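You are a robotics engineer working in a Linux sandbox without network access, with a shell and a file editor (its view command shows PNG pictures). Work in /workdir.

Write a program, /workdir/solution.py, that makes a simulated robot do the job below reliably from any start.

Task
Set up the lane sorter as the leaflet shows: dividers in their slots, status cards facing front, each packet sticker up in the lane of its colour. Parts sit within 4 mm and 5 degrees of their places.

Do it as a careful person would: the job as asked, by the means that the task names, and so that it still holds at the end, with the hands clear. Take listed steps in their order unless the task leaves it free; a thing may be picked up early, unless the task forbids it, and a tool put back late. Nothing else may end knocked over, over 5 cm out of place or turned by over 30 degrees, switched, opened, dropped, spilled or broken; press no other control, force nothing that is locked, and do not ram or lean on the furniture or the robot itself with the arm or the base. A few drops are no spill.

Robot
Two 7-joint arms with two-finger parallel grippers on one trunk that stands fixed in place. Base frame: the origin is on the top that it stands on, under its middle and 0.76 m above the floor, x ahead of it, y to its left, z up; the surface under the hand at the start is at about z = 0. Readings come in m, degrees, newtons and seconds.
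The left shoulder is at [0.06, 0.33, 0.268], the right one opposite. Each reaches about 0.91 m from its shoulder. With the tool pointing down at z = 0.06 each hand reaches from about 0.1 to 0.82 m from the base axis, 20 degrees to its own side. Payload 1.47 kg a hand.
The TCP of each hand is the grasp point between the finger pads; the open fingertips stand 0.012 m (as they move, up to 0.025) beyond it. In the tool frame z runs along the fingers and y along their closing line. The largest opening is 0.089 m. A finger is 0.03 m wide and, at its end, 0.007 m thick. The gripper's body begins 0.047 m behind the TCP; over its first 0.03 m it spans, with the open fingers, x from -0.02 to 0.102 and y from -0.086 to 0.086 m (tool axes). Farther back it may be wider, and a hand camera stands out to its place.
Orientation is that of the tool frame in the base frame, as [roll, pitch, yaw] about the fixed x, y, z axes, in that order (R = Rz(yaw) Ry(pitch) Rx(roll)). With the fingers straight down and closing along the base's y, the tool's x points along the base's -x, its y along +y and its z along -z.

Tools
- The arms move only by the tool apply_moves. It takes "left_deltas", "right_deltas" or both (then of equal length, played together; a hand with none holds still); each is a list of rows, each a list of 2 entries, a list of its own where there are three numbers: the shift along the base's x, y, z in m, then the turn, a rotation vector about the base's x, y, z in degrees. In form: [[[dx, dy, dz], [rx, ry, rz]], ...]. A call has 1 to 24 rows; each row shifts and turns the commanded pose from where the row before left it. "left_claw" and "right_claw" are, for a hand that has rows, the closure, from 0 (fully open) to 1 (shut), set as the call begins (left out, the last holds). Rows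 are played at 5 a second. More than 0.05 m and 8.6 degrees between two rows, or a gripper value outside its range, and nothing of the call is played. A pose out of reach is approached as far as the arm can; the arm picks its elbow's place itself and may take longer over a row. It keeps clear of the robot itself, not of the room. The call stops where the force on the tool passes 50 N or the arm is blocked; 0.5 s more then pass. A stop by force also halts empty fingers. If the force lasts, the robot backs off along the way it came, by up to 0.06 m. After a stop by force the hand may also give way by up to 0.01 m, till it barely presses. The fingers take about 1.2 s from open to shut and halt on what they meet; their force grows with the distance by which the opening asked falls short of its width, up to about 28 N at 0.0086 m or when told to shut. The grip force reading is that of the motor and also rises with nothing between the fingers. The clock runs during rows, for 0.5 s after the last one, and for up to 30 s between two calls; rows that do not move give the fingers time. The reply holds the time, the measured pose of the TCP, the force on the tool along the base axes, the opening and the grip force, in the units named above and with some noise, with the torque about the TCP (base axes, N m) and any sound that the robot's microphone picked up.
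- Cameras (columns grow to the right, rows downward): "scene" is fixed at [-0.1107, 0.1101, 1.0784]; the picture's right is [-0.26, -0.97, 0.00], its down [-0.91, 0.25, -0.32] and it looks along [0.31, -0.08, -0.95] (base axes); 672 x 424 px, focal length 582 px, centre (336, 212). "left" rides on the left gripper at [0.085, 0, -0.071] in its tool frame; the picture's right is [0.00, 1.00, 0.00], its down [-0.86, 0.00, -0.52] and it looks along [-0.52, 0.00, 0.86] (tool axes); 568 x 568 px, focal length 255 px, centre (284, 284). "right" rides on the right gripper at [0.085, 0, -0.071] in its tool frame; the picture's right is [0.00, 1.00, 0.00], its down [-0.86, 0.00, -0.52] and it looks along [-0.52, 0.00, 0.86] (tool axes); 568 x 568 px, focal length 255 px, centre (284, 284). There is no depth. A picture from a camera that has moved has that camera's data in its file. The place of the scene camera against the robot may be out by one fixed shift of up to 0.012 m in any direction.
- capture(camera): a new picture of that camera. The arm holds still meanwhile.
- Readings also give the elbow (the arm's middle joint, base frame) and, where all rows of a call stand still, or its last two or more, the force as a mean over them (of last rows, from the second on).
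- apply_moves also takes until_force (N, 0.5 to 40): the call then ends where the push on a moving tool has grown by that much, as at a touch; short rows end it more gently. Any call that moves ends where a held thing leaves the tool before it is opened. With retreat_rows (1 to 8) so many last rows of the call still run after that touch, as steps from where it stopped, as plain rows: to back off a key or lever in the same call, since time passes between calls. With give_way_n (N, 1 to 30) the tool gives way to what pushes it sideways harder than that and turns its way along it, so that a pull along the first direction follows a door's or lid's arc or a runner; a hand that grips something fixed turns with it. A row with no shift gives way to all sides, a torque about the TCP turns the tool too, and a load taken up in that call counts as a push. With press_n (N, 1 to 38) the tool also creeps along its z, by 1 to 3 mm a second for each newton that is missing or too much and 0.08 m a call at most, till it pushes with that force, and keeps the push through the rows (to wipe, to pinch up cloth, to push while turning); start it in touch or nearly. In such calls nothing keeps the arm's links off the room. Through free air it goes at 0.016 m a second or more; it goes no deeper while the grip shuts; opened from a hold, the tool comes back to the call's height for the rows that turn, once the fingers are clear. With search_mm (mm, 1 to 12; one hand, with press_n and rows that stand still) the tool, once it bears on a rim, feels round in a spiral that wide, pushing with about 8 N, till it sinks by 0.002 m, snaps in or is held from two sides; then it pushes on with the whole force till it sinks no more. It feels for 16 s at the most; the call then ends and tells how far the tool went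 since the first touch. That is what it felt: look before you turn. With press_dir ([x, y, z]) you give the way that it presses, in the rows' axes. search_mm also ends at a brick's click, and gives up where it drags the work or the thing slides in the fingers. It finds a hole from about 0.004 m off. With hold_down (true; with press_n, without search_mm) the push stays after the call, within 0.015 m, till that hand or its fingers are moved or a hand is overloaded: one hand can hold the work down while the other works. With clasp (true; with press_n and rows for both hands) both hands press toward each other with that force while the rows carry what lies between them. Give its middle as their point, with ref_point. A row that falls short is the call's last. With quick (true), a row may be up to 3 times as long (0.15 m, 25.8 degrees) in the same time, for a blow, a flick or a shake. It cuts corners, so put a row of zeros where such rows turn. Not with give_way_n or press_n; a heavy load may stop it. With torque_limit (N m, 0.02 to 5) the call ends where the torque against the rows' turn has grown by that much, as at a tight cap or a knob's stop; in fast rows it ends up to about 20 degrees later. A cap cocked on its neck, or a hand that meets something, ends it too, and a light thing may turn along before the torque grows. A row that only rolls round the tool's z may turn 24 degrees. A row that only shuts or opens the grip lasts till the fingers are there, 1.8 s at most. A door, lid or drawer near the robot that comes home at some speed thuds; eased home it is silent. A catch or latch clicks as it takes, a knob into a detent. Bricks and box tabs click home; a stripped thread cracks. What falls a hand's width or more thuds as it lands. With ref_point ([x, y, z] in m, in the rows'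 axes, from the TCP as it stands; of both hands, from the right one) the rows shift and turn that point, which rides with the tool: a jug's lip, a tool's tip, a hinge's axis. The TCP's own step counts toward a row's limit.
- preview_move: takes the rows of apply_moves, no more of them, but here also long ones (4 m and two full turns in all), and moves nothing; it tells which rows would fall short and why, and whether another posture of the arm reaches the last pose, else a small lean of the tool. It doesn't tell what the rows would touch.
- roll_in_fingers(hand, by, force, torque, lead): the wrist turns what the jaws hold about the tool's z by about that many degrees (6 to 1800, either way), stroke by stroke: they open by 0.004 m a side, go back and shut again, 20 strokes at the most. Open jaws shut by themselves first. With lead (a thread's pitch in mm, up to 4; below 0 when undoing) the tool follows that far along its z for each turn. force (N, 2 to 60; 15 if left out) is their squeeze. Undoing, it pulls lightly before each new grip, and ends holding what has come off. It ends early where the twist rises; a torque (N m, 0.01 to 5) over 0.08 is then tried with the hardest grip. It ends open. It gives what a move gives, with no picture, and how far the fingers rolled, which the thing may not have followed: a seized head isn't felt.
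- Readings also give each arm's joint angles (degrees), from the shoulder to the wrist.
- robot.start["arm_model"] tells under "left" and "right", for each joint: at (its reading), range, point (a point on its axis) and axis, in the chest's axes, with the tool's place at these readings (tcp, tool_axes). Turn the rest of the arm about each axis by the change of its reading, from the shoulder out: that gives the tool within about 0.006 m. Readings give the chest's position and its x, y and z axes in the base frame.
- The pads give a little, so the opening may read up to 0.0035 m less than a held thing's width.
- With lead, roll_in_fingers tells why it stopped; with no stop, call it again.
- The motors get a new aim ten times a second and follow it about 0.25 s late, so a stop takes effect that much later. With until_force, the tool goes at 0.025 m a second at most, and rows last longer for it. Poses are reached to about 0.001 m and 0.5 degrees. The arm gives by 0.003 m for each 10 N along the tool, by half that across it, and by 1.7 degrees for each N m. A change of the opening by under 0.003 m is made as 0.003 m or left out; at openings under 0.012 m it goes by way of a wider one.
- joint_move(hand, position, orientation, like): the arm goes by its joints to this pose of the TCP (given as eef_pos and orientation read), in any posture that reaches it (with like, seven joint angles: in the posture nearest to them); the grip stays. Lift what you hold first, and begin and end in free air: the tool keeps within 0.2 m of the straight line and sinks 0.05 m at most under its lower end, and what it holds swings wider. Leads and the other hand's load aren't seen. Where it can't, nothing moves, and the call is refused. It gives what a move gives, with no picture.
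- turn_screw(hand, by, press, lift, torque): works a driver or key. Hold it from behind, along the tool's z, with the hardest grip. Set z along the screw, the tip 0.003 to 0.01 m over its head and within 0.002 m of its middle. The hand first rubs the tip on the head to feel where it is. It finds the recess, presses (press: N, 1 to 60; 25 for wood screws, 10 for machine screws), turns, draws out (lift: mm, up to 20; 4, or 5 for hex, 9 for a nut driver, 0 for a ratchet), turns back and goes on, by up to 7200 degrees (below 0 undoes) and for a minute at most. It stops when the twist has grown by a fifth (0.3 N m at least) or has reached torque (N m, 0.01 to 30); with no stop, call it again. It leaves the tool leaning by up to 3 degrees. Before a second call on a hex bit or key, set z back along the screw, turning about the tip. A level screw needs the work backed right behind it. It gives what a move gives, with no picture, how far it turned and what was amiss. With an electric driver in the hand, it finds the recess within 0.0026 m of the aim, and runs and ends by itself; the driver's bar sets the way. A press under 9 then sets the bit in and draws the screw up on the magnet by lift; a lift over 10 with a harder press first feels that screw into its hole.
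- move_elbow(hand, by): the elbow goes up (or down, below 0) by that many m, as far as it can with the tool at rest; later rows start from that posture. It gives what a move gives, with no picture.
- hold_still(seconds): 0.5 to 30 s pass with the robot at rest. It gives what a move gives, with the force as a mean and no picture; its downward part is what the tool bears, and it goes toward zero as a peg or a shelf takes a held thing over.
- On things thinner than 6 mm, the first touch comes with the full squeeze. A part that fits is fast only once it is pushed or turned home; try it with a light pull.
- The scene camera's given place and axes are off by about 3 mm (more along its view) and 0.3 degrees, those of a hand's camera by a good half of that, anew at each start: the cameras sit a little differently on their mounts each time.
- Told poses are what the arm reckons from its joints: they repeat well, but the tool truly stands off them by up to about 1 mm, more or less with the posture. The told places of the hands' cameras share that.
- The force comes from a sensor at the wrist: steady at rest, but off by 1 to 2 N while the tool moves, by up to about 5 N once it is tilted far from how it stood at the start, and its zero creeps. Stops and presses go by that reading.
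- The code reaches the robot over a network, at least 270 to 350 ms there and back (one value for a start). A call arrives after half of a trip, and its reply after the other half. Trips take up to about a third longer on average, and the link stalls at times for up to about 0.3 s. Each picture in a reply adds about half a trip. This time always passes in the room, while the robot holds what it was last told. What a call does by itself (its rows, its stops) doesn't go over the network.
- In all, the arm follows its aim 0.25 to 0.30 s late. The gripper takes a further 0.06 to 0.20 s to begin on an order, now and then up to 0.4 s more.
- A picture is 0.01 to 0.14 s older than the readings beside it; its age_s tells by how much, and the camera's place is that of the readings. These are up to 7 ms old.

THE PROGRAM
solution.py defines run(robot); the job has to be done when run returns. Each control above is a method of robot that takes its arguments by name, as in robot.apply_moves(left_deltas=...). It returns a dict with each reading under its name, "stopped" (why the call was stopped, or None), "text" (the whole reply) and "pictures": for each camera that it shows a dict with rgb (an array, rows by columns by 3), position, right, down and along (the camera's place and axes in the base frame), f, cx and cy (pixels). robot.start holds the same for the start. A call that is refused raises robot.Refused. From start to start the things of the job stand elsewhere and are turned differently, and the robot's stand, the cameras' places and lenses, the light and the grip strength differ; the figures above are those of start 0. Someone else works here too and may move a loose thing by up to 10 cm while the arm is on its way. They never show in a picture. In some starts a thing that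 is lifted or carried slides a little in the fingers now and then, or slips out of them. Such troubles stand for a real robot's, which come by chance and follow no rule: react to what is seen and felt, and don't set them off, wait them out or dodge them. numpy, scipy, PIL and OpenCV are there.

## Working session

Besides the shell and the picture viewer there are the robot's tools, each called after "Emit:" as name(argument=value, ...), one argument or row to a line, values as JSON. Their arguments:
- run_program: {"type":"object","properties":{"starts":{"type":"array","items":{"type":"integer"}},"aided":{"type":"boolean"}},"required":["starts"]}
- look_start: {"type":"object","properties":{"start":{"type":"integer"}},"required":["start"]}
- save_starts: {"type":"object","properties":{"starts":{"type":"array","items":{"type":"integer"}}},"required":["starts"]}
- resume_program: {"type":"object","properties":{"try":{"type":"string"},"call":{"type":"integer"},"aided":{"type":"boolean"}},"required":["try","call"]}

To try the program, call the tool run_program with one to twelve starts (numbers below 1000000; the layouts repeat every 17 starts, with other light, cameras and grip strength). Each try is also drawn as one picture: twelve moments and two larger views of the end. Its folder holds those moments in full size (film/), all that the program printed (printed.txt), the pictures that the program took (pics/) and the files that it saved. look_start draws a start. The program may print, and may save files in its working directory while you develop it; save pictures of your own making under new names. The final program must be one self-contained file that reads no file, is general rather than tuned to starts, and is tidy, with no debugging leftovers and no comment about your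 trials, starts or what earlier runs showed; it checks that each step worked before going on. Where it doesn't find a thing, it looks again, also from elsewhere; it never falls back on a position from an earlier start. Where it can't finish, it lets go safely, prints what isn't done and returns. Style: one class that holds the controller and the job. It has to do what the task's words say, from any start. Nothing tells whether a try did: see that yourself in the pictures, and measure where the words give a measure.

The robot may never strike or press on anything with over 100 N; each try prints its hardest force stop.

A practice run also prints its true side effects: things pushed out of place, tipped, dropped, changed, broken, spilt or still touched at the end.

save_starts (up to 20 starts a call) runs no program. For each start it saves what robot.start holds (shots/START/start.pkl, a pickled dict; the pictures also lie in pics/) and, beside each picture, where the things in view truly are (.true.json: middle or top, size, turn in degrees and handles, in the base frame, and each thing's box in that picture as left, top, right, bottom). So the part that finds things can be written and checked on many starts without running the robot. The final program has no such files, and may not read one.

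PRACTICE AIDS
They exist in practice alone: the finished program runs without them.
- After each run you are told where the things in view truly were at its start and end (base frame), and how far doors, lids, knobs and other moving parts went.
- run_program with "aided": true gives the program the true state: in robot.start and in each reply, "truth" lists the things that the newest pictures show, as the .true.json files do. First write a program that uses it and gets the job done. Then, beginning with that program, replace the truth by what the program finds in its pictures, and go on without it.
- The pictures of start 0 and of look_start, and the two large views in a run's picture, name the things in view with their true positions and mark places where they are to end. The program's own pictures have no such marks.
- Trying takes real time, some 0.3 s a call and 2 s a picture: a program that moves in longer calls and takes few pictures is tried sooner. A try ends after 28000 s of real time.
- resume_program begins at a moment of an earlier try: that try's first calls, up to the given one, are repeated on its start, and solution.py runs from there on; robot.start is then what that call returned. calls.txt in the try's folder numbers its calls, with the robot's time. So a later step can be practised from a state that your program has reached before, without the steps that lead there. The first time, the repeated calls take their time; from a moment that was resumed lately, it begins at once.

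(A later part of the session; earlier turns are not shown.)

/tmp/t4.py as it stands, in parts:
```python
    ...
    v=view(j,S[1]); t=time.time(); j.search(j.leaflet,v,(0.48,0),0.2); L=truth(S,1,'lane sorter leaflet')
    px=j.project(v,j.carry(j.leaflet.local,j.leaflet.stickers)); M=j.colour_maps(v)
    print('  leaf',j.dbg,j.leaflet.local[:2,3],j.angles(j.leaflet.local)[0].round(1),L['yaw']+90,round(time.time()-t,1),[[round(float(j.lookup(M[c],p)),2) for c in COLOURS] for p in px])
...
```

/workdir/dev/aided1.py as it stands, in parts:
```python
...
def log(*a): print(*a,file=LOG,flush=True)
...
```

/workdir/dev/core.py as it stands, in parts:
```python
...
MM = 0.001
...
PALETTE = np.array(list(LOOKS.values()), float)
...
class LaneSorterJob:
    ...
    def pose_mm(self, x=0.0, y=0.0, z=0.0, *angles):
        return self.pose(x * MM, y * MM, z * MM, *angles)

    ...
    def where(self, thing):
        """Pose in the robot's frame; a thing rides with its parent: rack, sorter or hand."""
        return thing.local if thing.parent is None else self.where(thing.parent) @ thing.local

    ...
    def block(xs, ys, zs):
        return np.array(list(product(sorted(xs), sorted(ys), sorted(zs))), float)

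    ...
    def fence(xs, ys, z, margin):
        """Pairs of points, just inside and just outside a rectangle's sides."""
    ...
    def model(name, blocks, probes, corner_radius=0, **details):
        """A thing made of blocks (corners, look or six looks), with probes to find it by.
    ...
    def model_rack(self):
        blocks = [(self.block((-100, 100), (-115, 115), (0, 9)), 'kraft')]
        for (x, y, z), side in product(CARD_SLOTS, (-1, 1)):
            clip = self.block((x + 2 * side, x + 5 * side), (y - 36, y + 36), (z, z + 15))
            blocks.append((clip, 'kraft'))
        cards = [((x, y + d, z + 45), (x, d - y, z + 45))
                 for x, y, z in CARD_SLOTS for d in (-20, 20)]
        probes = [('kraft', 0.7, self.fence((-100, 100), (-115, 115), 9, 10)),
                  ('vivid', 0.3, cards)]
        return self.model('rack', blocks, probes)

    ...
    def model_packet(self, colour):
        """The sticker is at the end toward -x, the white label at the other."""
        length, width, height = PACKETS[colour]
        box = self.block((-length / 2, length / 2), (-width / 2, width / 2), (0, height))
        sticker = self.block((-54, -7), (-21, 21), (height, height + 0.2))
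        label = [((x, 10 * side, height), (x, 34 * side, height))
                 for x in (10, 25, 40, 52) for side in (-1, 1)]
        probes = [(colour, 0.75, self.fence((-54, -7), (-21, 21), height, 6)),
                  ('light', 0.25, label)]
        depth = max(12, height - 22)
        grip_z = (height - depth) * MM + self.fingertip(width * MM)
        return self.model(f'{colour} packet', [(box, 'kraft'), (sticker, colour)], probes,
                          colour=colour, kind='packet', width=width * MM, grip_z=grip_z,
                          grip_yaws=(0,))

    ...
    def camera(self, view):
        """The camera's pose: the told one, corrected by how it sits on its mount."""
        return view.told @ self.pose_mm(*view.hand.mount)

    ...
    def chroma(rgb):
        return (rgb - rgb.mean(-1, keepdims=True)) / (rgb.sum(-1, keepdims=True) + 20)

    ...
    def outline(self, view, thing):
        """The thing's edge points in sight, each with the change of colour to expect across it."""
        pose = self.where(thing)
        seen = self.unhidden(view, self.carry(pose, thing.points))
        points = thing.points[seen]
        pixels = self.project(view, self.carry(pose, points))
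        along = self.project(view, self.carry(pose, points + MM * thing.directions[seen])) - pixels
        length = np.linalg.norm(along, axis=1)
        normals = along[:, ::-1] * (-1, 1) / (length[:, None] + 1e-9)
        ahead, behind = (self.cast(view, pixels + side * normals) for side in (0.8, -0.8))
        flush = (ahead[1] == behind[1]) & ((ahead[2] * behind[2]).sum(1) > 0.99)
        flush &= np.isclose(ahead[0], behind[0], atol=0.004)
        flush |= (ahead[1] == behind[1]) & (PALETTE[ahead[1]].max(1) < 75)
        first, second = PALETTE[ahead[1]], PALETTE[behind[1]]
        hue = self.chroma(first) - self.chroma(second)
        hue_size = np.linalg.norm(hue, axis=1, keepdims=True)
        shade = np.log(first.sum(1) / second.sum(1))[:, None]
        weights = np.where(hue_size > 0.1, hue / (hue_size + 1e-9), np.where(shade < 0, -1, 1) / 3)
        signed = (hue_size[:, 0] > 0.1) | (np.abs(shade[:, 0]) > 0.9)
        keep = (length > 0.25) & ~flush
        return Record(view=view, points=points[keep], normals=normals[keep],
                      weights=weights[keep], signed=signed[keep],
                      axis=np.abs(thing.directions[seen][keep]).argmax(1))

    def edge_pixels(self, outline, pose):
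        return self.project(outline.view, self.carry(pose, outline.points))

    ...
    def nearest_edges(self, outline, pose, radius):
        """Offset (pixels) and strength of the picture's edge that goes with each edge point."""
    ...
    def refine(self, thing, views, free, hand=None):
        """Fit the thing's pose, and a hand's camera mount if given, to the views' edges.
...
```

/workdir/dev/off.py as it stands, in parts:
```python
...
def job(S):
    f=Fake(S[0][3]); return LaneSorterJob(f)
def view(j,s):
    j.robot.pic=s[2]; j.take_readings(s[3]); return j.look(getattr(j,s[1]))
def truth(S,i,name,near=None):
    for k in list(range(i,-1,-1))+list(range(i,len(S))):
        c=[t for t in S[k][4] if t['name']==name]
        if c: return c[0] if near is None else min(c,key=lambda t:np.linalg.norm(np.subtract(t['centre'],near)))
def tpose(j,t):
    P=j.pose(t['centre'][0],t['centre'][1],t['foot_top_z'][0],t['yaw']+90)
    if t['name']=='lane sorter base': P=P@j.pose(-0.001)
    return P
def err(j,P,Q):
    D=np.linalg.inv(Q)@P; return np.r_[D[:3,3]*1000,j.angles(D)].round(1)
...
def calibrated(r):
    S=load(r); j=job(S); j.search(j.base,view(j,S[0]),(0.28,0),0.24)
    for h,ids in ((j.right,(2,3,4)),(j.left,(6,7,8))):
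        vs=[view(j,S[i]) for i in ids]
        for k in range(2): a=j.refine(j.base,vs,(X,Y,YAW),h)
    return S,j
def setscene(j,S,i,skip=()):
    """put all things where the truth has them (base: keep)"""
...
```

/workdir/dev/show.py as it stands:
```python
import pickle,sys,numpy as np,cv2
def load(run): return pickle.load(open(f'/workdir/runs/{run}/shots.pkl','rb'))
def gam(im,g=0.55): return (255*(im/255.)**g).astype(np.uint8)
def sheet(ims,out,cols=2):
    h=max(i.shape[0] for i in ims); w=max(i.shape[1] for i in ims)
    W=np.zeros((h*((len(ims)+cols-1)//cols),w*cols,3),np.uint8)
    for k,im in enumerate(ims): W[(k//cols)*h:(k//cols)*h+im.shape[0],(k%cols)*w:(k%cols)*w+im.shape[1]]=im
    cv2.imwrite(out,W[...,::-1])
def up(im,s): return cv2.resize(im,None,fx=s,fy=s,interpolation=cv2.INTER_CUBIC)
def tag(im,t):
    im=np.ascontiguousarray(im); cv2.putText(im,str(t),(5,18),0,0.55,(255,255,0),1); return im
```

View /workdir/view/a.png

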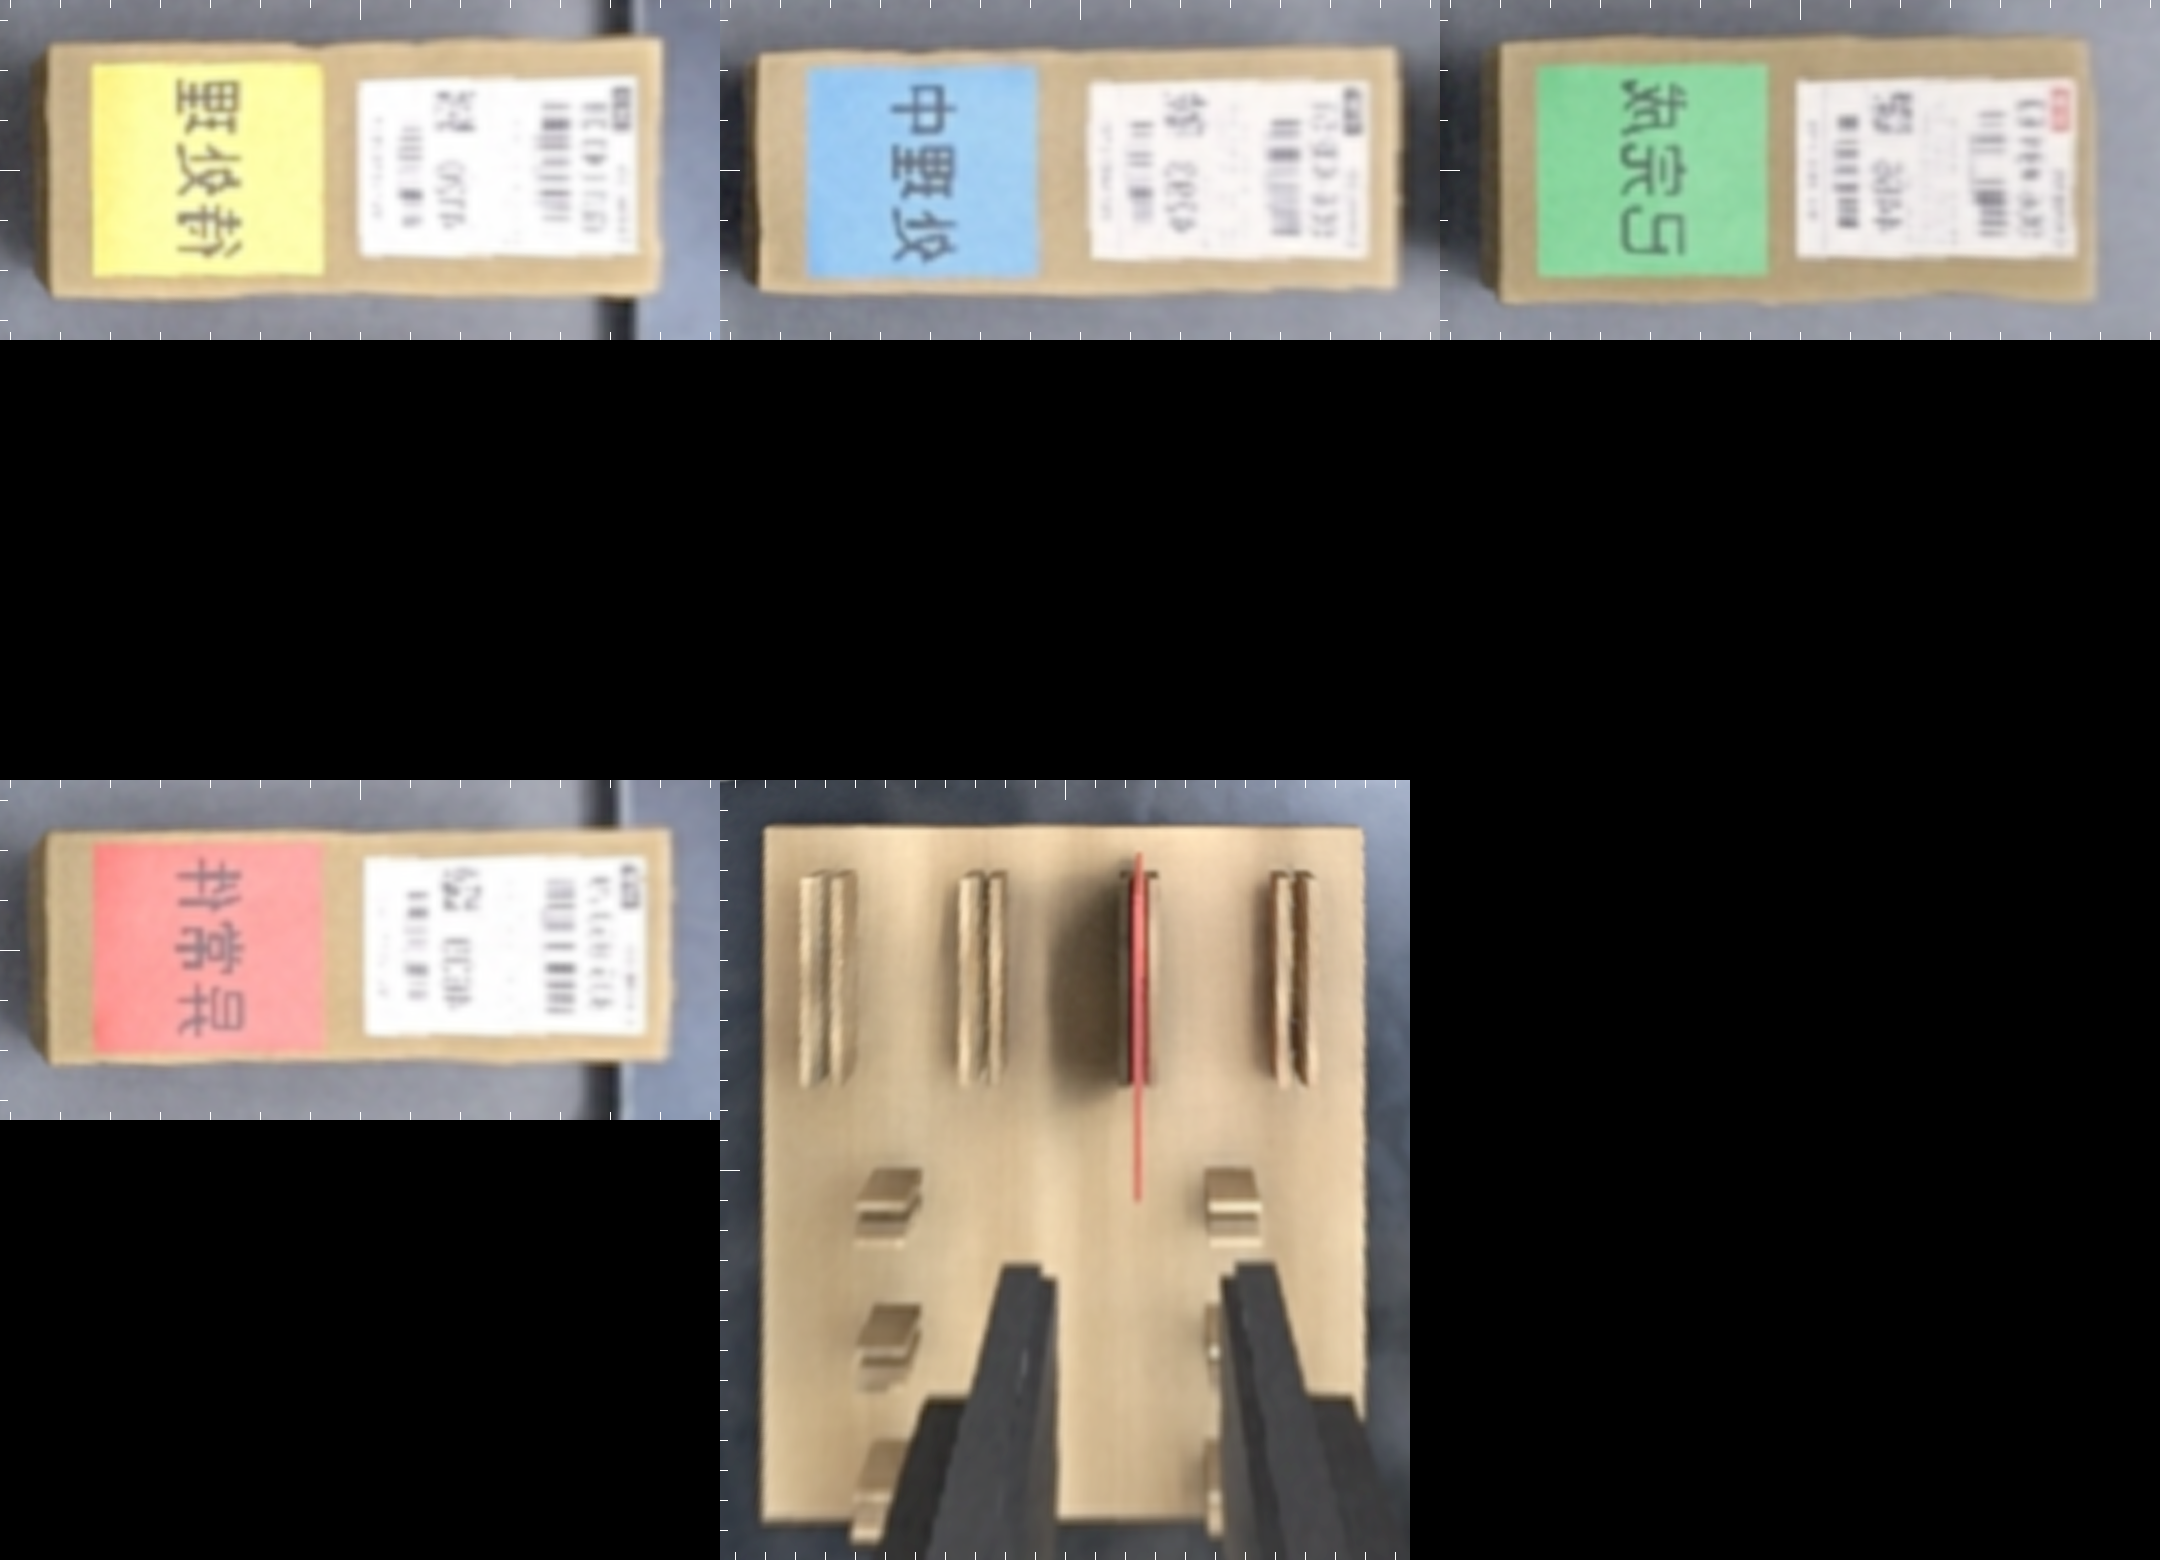

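```bash
cd /workdir && python3 - <<'E'
s=open('dev/core.py').read()
def sub(a,b,new):
    global s
    i=s.index(a); k=s.index(b,i); s=s[:i]+new+s[k:]
s=s.replace("(-115, 115), (0, 9)), 'kraft')]","(-115, 115), (8.8, 9)), 'kraft')]")
s=s.replace("clip = self.block((x + 2 * side, x + 5 * side), (y - 36, y + 36), (z, z + 15))","clip = self.block((x + 1.5 * side, x + 5.5 * side), (y - 31, y + 31), (z, z + 18))")
sub("        box = self.block((-length","        depth = max(12",'''        sticker = -0.243 * length + np.array((-23, 23)), (-21, 21)
        label = 0.228 * length + np.array((-28, 28)), (-18, 18)
        box = self.block((-length / 2, length / 2), (-width / 2, width / 2), (0, height))
        blocks = [(box, 'kraft'), (self.block(*sticker, (height, height + 0.1)), colour),
                  (self.block(*label, (height, height + 0.1)), 'paper')]
        probes = [(colour, 0.6, self.fence(*sticker, height, 6)),
                  ('light', 0.4, self.fence(*label, height, 5))]
''')
s=s.replace("""return self.model(f'{colour} packet', [(box, 'kraft'), (sticker, colour)], probes,
                          colour=colour, kind='packet', width=width * MM, grip_z=grip_z,
                          grip_yaws=(0,))""","""return self.model(f'{colour} packet', blocks, probes, colour=colour, kind='packet',
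                          width=width * MM, grip_z=grip_z, grip_yaws=(0,))""")
sub("        flush = (ahead[1]","        return Record(view=view",'''        level = (ahead[2] * behind[2]).sum(1) > 0.99
        level &= np.isclose(ahead[0], behind[0], atol=0.004)
        first, second = PALETTE[ahead[1]], PALETTE[behind[1]]
        plain = (ahead[1] == behind[1]) & (level | (first.max(1) < 75))
        hue = self.chroma(first) - self.chroma(second)
        tinted = np.linalg.norm(hue, axis=1) > 0.1
        hue[level] = (first - second)[level]
        hue /= np.linalg.norm(hue, axis=1, keepdims=True) + 1e-9
        shade = np.log(first.sum(1) / second.sum(1))
        weights = np.where(tinted[:, None], hue, np.where(shade < 0, -1, 1)[:, None] / 3)
        signed = tinted | (np.abs(shade) > 0.9)
        keep = (length > 0.25) & ~plain
''')
open('dev/core.py','w').write(s)
E
sed -i 's/px=j.project(v,j.carry(j.leaflet.local,j.leaflet.stickers))/P=j.leaflet.local; a=j.fit(j.leaflet,v,(X,Z,PITCH,Y,YAW));a=j.fit(j.leaflet,v,(X,Z,PITCH,Y,YAW)); print(a,err(j,j.leaflet.local,P)); px=j.project(v,j.carry(j.leaflet.local,j.leaflet.stickers))/' /tmp/t4.py; python3 /tmp/t4.py | sed -E 's/\[\[(([0-9.]+, ){2}[0-9.]+), [0-9., ]+\], \[(([0-9.]+, ){2}[0-9.]+), [0-9., ]+\]\]/[\1 | \3]/' | cut -c1-170
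```

```text
007_start2
0.8262704174228674 [-0.7  1.3  6.3 -0.4  0.7 -0. ]
  leaf [0.43, 0.3, 0.15 | 0.77, 0.57, 0.44] [ 0.43 -0.11] -5.3 -5.0 0.5 [[0.75, 0.0, 0.0, 0.0], [0.0, 0.91, 0.0, 0.0], [0.0, 0.0, 0.7, 0.0], [0.0, 0.0, 0.0, 0.85]]
  rack [0.51, 0.34, 0.01 | 0.75, 0.56, 0.46] [ 0.3 -0.5 -0.1] 0.8
    1.00[-0.   0.2  0.2] 0.93[-0.1  0.   0.1] 0.91[-0.2 -0.2 -0. ] 0.96[-0.2  0.6  0.1] 1.00[-0.3  1.  -0. ] 1.00[-0.9  0.2  0.3] 0.97[-0.3  0.3  0.2]
   yellow [0.82, 0.2, 0.38 | 0.85, 0.6, 0.53] [ 3.7 -1.9 -0.5] 1.0
   blue [0.98, 0.18, 0.15 | 0.89, 0.61, 0.62] [ 4.2 -1.  -0.5] 0.9
   green [0.83, 0.28, 0.19 | 0.88, 0.54, 0.49] [ 4.1 -0.9 -0.4] 1.0
   red [0.76, 0.18, 0.19 | 0.86, 0.57, 0.57] [ 4.9 -2.  -0.5] 1.0
007_start3
0.6785025945144552 [-0.8  1.3  6.7 -0.3  0.9 -0. ]
  leaf [0.2, 0.22, 0.19 | 0.77, 0.48, 0.39] [0.45 0.06] 2.5 2.0 0.5 [[0.77, 0.0, 0.0, 0.0], [0.0, 0.82, 0.0, 0.0], [0.0, 0.0, 0.79, 0.0], [0.0, 0.0, 0.0, 0.9]]
   yellow [0.8, 0.32, 0.16 | 0.48, 0.4, 0.43] [0.9 0.1 0. ] 1.0
   blue [1.0, 0.15, 0.48 | 0.74, 0.49, 0.42] [ 0.4 -0.2  0.1] 1.0
   green [0.98, 0.34, 0.18 | 0.85, 0.53, 0.52] [0.  0.4 0.2] 1.0
   red [0.87, 0.23, 0.05 | 0.74, 0.51, 0.48] [0.2 0.3 0. ] 1.0
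007_start7
0.9667178699436765 [ 1.5  3.7  4.8 -1.1 -0.2 -0. ]
  leaf [0.45, 0.24, 0.2 | 0.87, 0.5, 0.47] [ 0.49 -0.03] -0.8 0.0 0.5 [[0.77, 0.0, 0.0, 0.0], [0.0, 0.93, 0.0, 0.0], [0.0, 0.0, 0.7, 0.0], [0.0, 0.0, 0.0, 0.84]]
  rack [0.41, 0.33, 0.57 | 0.69, 0.56, 0.46] [ 0.6 -0.4 -0.1] 0.9
    1.00[-0.  -0.1  0.1] 0.99[-0.  -0.1  0. ] 0.92[-0.  -0.3  0. ] 0.97[-0.7  0.3  0.5] 1.00[-0.2  0.   0.1] 0.95[-0.7  0.1 -0. ] 1.00[-0.4 -0.   0.1]
   yellow [0.83, 0.27, 0.38 | 0.88, 0.58, 0.6] [ 1.1  2.3 -0.8] 1.0
   blue [0.98, 0.11, 0.15 | 0.89, 0.61, 0.63] [ 2.   3.  -0.8] 0.9
   green [0.96, 0.23, 0.23 | 0.88, 0.54, 0.51] [ 1.3  3.1 -0.9] 1.0
   red [0.84, 0.2, 0.29 | 0.87, 0.58, 0.58] [ 1.8  1.2 -1. ] 0.9
007_start8
0.613589148234144 [ 0.6  1.1  2.  -0.4 -0.1 -0. ]
  leaf [0.31, 0.21, 0.16 | 0.77, 0.54, 0.42] [0.5 0. ] -1.1 -1.0 0.5 [[0.79, 0.0, 0.0, 0.0], [0.0, 1.0, 0.0, 0.0], [0.0, 0.0, 0.6, 0.0], [0.0, 0.0, 0.0, 0.76]]
  rack [0.44, 0.34, 0.11 | 0.72, 0.52, 0.48] [ 0.6 -0.4  0.2] 0.7
    1.00[-0.  -0.1  0.1] 0.99[ 0.1  0.  -0.1] 0.91[ 0.  -0.2 -0.1] 0.93[-0.2  0.4 -0. ] 1.00[-0.2 -0.  -0.2] 1.00[-1.2 -0.   0.1] 1.00[-0.3  0.  -0. ]
   yellow [0.84, 0.24, 0.36 | 0.86, 0.57, 0.58] [ 0.3 -0.3 -0.2] 1.0
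   blue [1.0, 0.08, 0.13 | 0.87, 0.61, 0.63] [ 0.2 -0.3 -0.3] 0.9
   green [0.98, 0.23, 0.16 | 0.87, 0.52, 0.52] [ 0.2 -0.4 -0.2] 1.0
   red [0.92, 0.33, 0.14 | 0.85, 0.59, 0.58] [ 0.2 -0.2 -0.3] 1.0
007_start9
0.668219944082013 [-1.9 -0.5  6.4 -0.   0.9 -0. ]
  leaf [0.58, 0.27, 0.21 | 0.73, 0.46, 0.39] [0.48 0.03] 2.6 3.0 0.5 [[0.68, 0.0, 0.0, 0.0], [0.0, 0.82, 0.0, 0.0], [0.0, 0.0, 0.68, 0.0], [0.0, 0.0, 0.0, 0.94]]
  rack [0.51, 0.34, 0.02 | 0.7, 0.55, 0.44] [-0.8  0.4  0. ] 1.0
    1.00[ 0.   0.2 -0.1] 0.98[ 0.4  0.3 -0.2] 0.91[ 0.4  0.1 -0.1] 0.96[-1.5  0.   1. ] 1.00[-0.1 -0.6  0.1] 0.95[-1.   0.2  0.2] 1.00[-0.2  0.1 -0.1]
   yellow [0.75, 0.26, 0.49 | 0.72, 0.44, 0.45] [-0.5 -1.1 -0.4] 1.1
   blue [0.98, 0.2, 0.41 | 0.82, 0.55, 0.5] [ 0.3 -0.1 -0.5] 1.1
   green [0.98, 0.21, 0.38 | 0.87, 0.53, 0.56] [-0.3 -0.2 -0.4] 1.1
   red [0.62, 0.32, 0.11 | 0.77, 0.54, 0.51] [ 0.1 -1.2 -0.5] 1.0
007_start13
0.7887305865742523 [-0.7  1.8  6.  -0.4  0.7 -0. ]
  leaf [0.67, 0.29, 0.41 | 0.77, 0.41, 0.41] [0.42 0.02] -10.8 -11.0 0.5 [[0.73, 0.0, 0.0, 0.0], [0.0, 0.88, 0.0, 0.0], [0.0, 0.0, 0.73, 0.0], [0.0, 0.0, 0.0, 0.86]]
  rack [0.44, 0.35, 0.02 | 0.68, 0.55, 0.49] [ 0.4 -0.7 -0.2] 0.9
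    1.00[-0.1  0.1  0.1] 0.96[0.  0.2 0. ] 0.92[-0.1  0.   0. ] 0.92[0.3 1.1 0.1] 1.00[-0.2 -1.1  0.5] 0.85[-2.5 -0.4  2.5] 0.97[-0.2  0.7  0.6]
   yellow [0.83, 0.46, 0.25 | 0.57, 0.4, 0.39] [-0.4 -0.8  0.2] 1.1
   blue [1.0, 0.42, 0.2 | 0.68, 0.39, 0.38] [-0.4 -0.   0.2] 1.2
   green [0.98, 0.13, 0.2 | 0.86, 0.58, 0.5] [-0.4 -0.2  0.3] 1.1
   red [0.96, 0.24, 0.18 | 0.73, 0.5, 0.5] [-0.4 -0.8  0.1] 1.0
```

```bash
cd /workdir && cat > /tmp/t6.py <<'E'
import sys; sys.path.insert(0,'/workdir/dev')
from off import *
for r in ('007_start7','007_start8'):
    S=load(r); j=job(S)
    for i,s in enumerate(S[:14]):
        v=view(j,s); D=np.linalg.inv(v.hand.local)@v.told
        if i in(0,6): D0=D
        print(r,i,s[0],s[1],s[2]['age_s'],(D[:3,3]*1000).round(1),err(j,D,D0)[3:])
S,j=calibrated('007_start7')
for i in (0,2,3,4,5,16):
    v=view(j,S[i]); o=[]
    for c in COLOURS:
        p=j.packets[c]; T=tpose(j,truth(S,5,c+'-stickered packet')); p.local=T; a=j.fit(p,v); o.append(f'{a:.2f}{err(j,p.local,T)[[0,1,3]]}')
    print(i,*o)
E
python3 /tmp/t6.py
```

```text
007_start7 0 survey right 0.034 [-85.3   1.2  71.2] [-0.  0.  0.]
007_start7 1 leaflet right 0.037 [-86.3   1.1  70.8] [-0.  -0.1 -0.2]
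007_start7 2 cal right 0.05 [-85.1   0.4  70.1] [-0. -0.  0.]
007_start7 3 cal right 0.02 [-85.7   1.1  71. ] [-0.1  0.  -0. ]
007_start7 4 cal right 0.033 [-85.7   1.3  70.9] [-0.1 -0.   0. ]
007_start7 5 tray right 0.042 [-85.8   2.   71.1] [ 0.  -0.1  0. ]
007_start7 6 cal left 0.034 [-85.1  -1.   71.4] [ 0.  0. -0.]
007_start7 7 cal left 0.02 [-84.8  -0.1  71.2] [ 0.  -0.   0.1]
007_start7 8 cal left 0.043 [-85.    0.   71.6] [ 0.2 -0.1  0.1]
007_start7 9 rack left 0.029 [-85.2  -0.7  71.4] [-0.  -0.1  0.1]
007_start7 10 hover left 0.035 [-85.4  -0.2  71. ] [-0.  -0.   0.1]
007_start7 11 after left 0.047 [-85.   -0.9  71.4] [ 0.1 -0.   0.1]
007_start7 12 rack left 0.043 [-85.7  -0.2  71.9] [ 0.  -0.1  0.2]
007_start7 13 hover left 0.035 [-85.3  -0.3  71.7] [-0.   0.   0.1]
007_start8 0 survey right 0.047 [-85.1   1.3  70.7] [-0.  0.  0.]
007_start8 1 leaflet right 0.045 [-86.    1.1  70.7] [ 0.   0.  -0.1]
007_start8 2 cal right 0.03 [-85.3   1.3  71.1] [-0.2 -0.   0.1]
007_start8 3 cal right 0.022 [-86.1   1.2  70.7] [-0.3 -0.   0. ]
007_start8 4 cal right 0.047 [-86.    1.3  70.8] [-0.2  0.  -0.1]
007_start8 5 tray right 0.032 [-85.2   1.4  71.4] [-0.  -0.1  0.1]
007_start8 6 cal left 0.045 [-85.3  -0.7  71.9] [-0.  0.  0.]
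007_start8 7 cal left 0.017 [-85.2  -0.6  71.7] [-0.  -0.  -0.1]
007_start8 8 cal left 0.046 [-85.   -0.6  71.9] [ 0.1 -0.2 -0. ]
007_start8 9 rack left 0.038 [-85.2  -0.8  71.9] [-0.  -0.1 -0. ]
007_start8 10 hover left 0.03 [-85.7  -0.8  72.2] [-0.  -0.1 -0. ]
007_start8 11 after left 0.027 [-85.4  -0.5  71.7] [-0.  -0.1 -0.2]
007_start8 12 rack left 0.043 [-85.6  -0.6  71.8] [ 0.  -0.1 -0.1]
007_start8 13 hover left 0.029 [-85.2  -0.6  71.7] [ 0.  -0.1 -0.2]
0 0.83[-2.6  3.3 -0.9] 0.95[-1.6  3.6 -0.9] 0.92[-2.8  4.  -0.8] 0.91[-1.8  1.6 -1.2]
2 0.92[-2.6  3.4 -1.1] 0.85[-1.9  4.  -1.1] 1.00[-3.1  4.7 -1.5] 0.77[-1.7  2.5 -1.1]
3 0.00[0. 0. 0.] 0.93[-1.2  3.1 -0.8] 0.85[-1.9  4.1 -0.4] 1.00[-2.  -2.  -0.3]
4 0.00[0. 0. 0.] 0.00[0. 0. 0.] 0.00[ 0. -0.  0.] 0.00[0. 0. 0.]
5 0.83[ 1.1  2.3 -0.8] 0.98[ 2.   3.  -0.8] 0.96[ 1.3  3.1 -0.9] 0.84[ 1.8  1.2 -1. ]
16 0.00[0. 0. 0.] 0.00[0. 0. 0.] 0.00[ 0. -0.  0.] 0.00[0. 0. 0.]
```

```bash
cd /workdir && cat > /tmp/t6.py <<'E'
import sys; sys.path.insert(0,'/workdir/dev')
from off import *
S,j=calibrated('007_start7'); print(j.right.mount,j.left.mount)
for i,s in enumerate(S):
    v=view(j,s); o=[]
    for c in COLOURS:
        p=j.packets[c]; t=[t for t in s[4] if t['name']==c+'-stickered packet']
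        if not t: continue
        T=tpose(j,t[0]); p.local=T; a=j.fit(p,v)
        if a>0.7: o.append(f"{c[0]}{t[0]['centre'][:2]},{t[0]['yaw']} {a:.2f}{err(j,p.local,T)[[0,1,3]]}")
    if o: print(i,s[1][0],*o)
E
python3 /tmp/t6.py | cut -c1-230
```

```text
[-0.53 -1.11 -0.62 -0.    0.01 -0.18] [ 0.14 -0.52  0.23 -0.02  0.04  0.02]
0 r y[0.428, -0.419],-81.0 0.83[-2.6  3.3 -0.9] b[0.261, -0.357],-81.0 0.95[-1.6  3.6 -0.9] g[0.274, -0.442],-81.0 0.92[-2.8  4.  -0.8] r[0.415, -0.333],-81.0 0.91[-1.8  1.6 -1.2]
1 r r[0.415, -0.333],-81.0 0.89[-1.7  2.6 -0.1]
2 r y[0.428, -0.419],-81.0 0.92[-2.6  3.4 -1.1] b[0.261, -0.357],-81.0 0.84[-1.9  4.  -1.1] g[0.274, -0.442],-81.0 1.00[-3.1  4.7 -1.5] r[0.415, -0.333],-81.0 0.77[-1.7  2.5 -1.1]
3 r b[0.261, -0.357],-81.0 0.93[-1.2  3.1 -0.8] g[0.274, -0.442],-81.0 0.85[-1.9  4.1 -0.4] r[0.415, -0.333],-81.0 1.00[-2.  -2.  -0.3]
5 r y[0.428, -0.419],-81.0 0.83[ 1.1  2.3 -0.8] b[0.261, -0.357],-81.0 0.98[ 2.   3.  -0.8] g[0.274, -0.442],-81.0 0.96[ 1.3  3.1 -0.9] r[0.415, -0.333],-81.0 0.84[ 1.8  1.2 -1. ]
6 l r[0.415, -0.333],-81.0 1.00[-0.7 -3.5 -0.3]
8 l y[0.428, -0.419],-81.0 1.00[ 0.4  1.6 -0.6] b[0.261, -0.357],-81.0 0.79[-0.3  1.9  0.2] g[0.274, -0.442],-81.0 0.95[-0.6  0.9  0.5] r[0.415, -0.333],-81.0 0.82[ 0.3  0.2 -0.9]
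10 l g[0.274, -0.442],-81.0 1.00[-0.1 -1.6 -1.1]
11 l g[0.274, -0.442],-81.0 0.83[ 1.1 -0.7 -2.8]
13 l b[0.261, -0.357],-81.0 1.00[ 0.6 -1.4 -1.3]Traceback (most recent call last):
  File "/tmp/t6.py", line 5, in <module>
    v=view(j,s); o=[]
  File "/workdir/dev/off.py", line 10, in view
    j.robot.pic=s[2]; j.take_readings(s[3]); return j.look(getattr(j,s[1]))
                                                           ~~~~~~~^^^^^^^^
AttributeError: 'LaneSorterJob' object has no attribute 'scene'
```

```bash
cd /workdir && cat > /tmp/t7.py <<'E'
import sys; sys.path.insert(0,'/workdir/dev')
from off import *
for r,h in (('007_start7','right'),('007_start7','left'),('007_start8','right'),('007_start8','left'),('007_start9','right'),('007_start13','right')):
  S,j=calibrated(r); H=getattr(j,h); ids=(0,1,2,3,4,5) if h=='right' else (6,7,8,9)
  setscene(j,S,0); vs=[view(j,S[i]) for i in ids]; th=[j.base]+list(j.packets.values())+[j.rack]; f0=vs[0].focal; m0=H.mount.copy()
  for t in th[1:]: j.refine(t,[vs[-1]],(X,Y,YAW))
  P0=[t.local.copy() for t in th]
  for mode in ('m','mf','mk','mfk'):
    x=np.r_[m0,0,0,np.zeros(3*len(th))]; K=[0]
    def proj(view,points):
        c=j.camera(view); q=(points-c[:3,3])@c[:3,:3]; u=q[...,:2]/np.maximum(q[...,2:],1e-4); return u*(1+K[0]*np.minimum((u**2).sum(-1,keepdims=True),3))*view.focal+view.centre
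    j.project=proj
    def setx(x):
        H.mount=x[:6]; K[0]=x[7]*.01
        for v in vs: v.focal=f0+x[6]
        for k,t in enumerate(th): t.local=P0[k]@j.pose_mm(x[8+3*k],x[9+3*k],0,x[10+3*k])
    setx(x); O=[(t,j.outline(v,t)) for v in vs for t in th]; O=[(t,o) for t,o in O if len(o.points)>20]
    ac=lambda: np.concatenate([(j.edge_pixels(o,t.local)*o.normals).sum(1) for t,o in O])
    pr=np.r_[[.3]*3,[3]*3,.1 if 'f' in mode else 1e3,.1 if 'k' in mode else 1e3,[.1]*(3*len(th))]
    for rad in (4,3,2,2):
        off,st=np.concatenate([j.nearest_edges(o,t.local,rad) for t,o in O],1); g=ac()+off; w=np.minimum(st/.15,1)
        def res(x): setx(x); return np.r_[(ac()-g)*w,x*pr]
        R=least_squares(res,x,loss='cauchy',f_scale=.25*rad,max_nfev=8); x=R.x; setx(x)
    print(r,h,mode,round(R.cost),x[:8].round(2),err(j,th[0].local,tpose(j,truth(S,0,'lane sorter base')))[[0,1,3]],err(j,th[2].local,tpose(j,truth(S,0,'blue-stickered packet')))[[0,1,3]])
E
python3 /tmp/t7.py | cut -c1-230
```

```text
007_start7 right m 735 [-1.02 -1.11 -0.68 -0.46  0.21 -0.2   0.    0.  ] [-0.3  1.6  0.4] [ 1.1  2.4 -0.4]
007_start7 right mf 733 [-0.87 -1.17 -1.11 -0.46  0.18 -0.21  0.44  0.  ] [-0.2  1.6  0.4] [ 1.1  2.4 -0.4]
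007_start7 right mk 735 [-1.   -1.07 -0.77 -0.46  0.2  -0.19  0.    0.05] [-0.3  1.6  0.4] [ 1.1  2.4 -0.4]
007_start7 right mfk 731 [-0.84 -1.12 -1.24 -0.46  0.18 -0.2   0.46  0.06] [-0.2  1.6  0.4] [ 1.1  2.4 -0.4]
007_start7 left m 320 [-0.09 -0.63  0.18 -0.05  0.09 -0.01  0.   -0.  ] [-0.   0.2  0.4] [-0.1  1.6  0. ]
007_start7 left mf 322 [-0.12 -0.69 -0.1  -0.05  0.1  -0.02  0.31 -0.  ] [0.  0.2 0.4] [-0.1  1.7  0.1]
007_start7 left mk 316 [-0.07 -0.88  0.38 -0.04  0.09 -0.05  0.   -0.14] [-0.   0.2  0.3] [-0.3  1.3  0.1]
007_start7 left mfk 319 [-0.08 -0.87  0.3  -0.04  0.09 -0.05  0.07 -0.12] [-0.   0.2  0.3] [-0.3  1.4  0. ]
007_start8 right m 650 [-0.95  1.2  -1.57  0.01 -0.26 -0.15 -0.   -0.  ] [-0.4  0.3 -0.2] [ 0.3 -0.  -0.4]
007_start8 right mf 632 [-1.05  1.42 -0.39  0.01 -0.25 -0.11 -1.08 -0.  ] [-0.4  0.2 -0.2] [ 0.2 -0.1 -0.4]
007_start8 right mk 647 [-0.92  1.15 -1.24  0.01 -0.27 -0.16 -0.   -0.17] [-0.4  0.2 -0.2] [ 0.3 -0.1 -0.4]
007_start8 right mfk 631 [-1.01  1.36 -0.25  0.01 -0.26 -0.12 -0.99 -0.12] [-0.4  0.2 -0.2] [ 0.2 -0.2 -0.4]
007_start8 left m 308 [ 1.   -0.57  1.07 -0.11  0.11  0.08  0.   -0.  ] [-0.5 -0.3 -0.3] [-0.4 -0.8 -0.1]
007_start8 left mf 313 [ 1.1  -0.71  0.45 -0.11  0.09  0.05  0.62 -0.  ] [-0.5 -0.3 -0.3] [-0.4 -0.6 -0.1]
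007_start8 left mk 301 [ 1.05 -0.79  1.41 -0.09  0.09  0.04  0.   -0.25] [-0.5 -0.3 -0.3] [-0.4 -1.1 -0.1]
007_start8 left mfk 301 [ 1.1  -0.98  0.7  -0.1   0.08 -0.    0.77 -0.28] [-0.5 -0.3 -0.3] [-0.5 -0.9 -0.1]
007_start9 right m 569 [-2.3   0.94 -0.22 -0.04 -0.05  0.07 -0.   -0.  ] [-0.1 -0.2  0.4] [ 0.2  0.  -0.4]
007_start9 right mf 563 [-2.34  1.04  0.27 -0.04 -0.04  0.09 -0.45 -0.  ] [-0.1 -0.2  0.4] [ 0.1 -0.1 -0.4]
007_start9 right mk 556 [-2.24  0.86  0.18 -0.04 -0.06  0.06 -0.   -0.19] [-0.1 -0.2  0.4] [ 0.2 -0.1 -0.4]
007_start9 right mfk 557 [-2.28  0.93  0.55 -0.04 -0.06  0.07 -0.36 -0.19] [-0.1 -0.2  0.4] [ 0.1 -0.1 -0.4]
007_start13 right m 642 [-1.36  0.15  2.32  0.3   0.07 -0.16  0.    0.  ] [ 1.4  0.6 -0.2] [-0.4 -0.3  0.3]
007_start13 right mf 633 [-1.22  0.04  1.53  0.29  0.05 -0.18  0.81  0.  ] [ 1.4  0.6 -0.2] [-0.4 -0.2  0.3]
007_start13 right mk 644 [-1.35  0.18  2.21  0.3   0.07 -0.15  0.    0.06] [ 1.4  0.6 -0.2] [-0.4 -0.3  0.3]
007_start13 right mfk 632 [-1.22  0.05  1.51  0.29  0.05 -0.18  0.8   0.02] [ 1.4  0.6 -0.2] [-0.4 -0.2  0.3]
```

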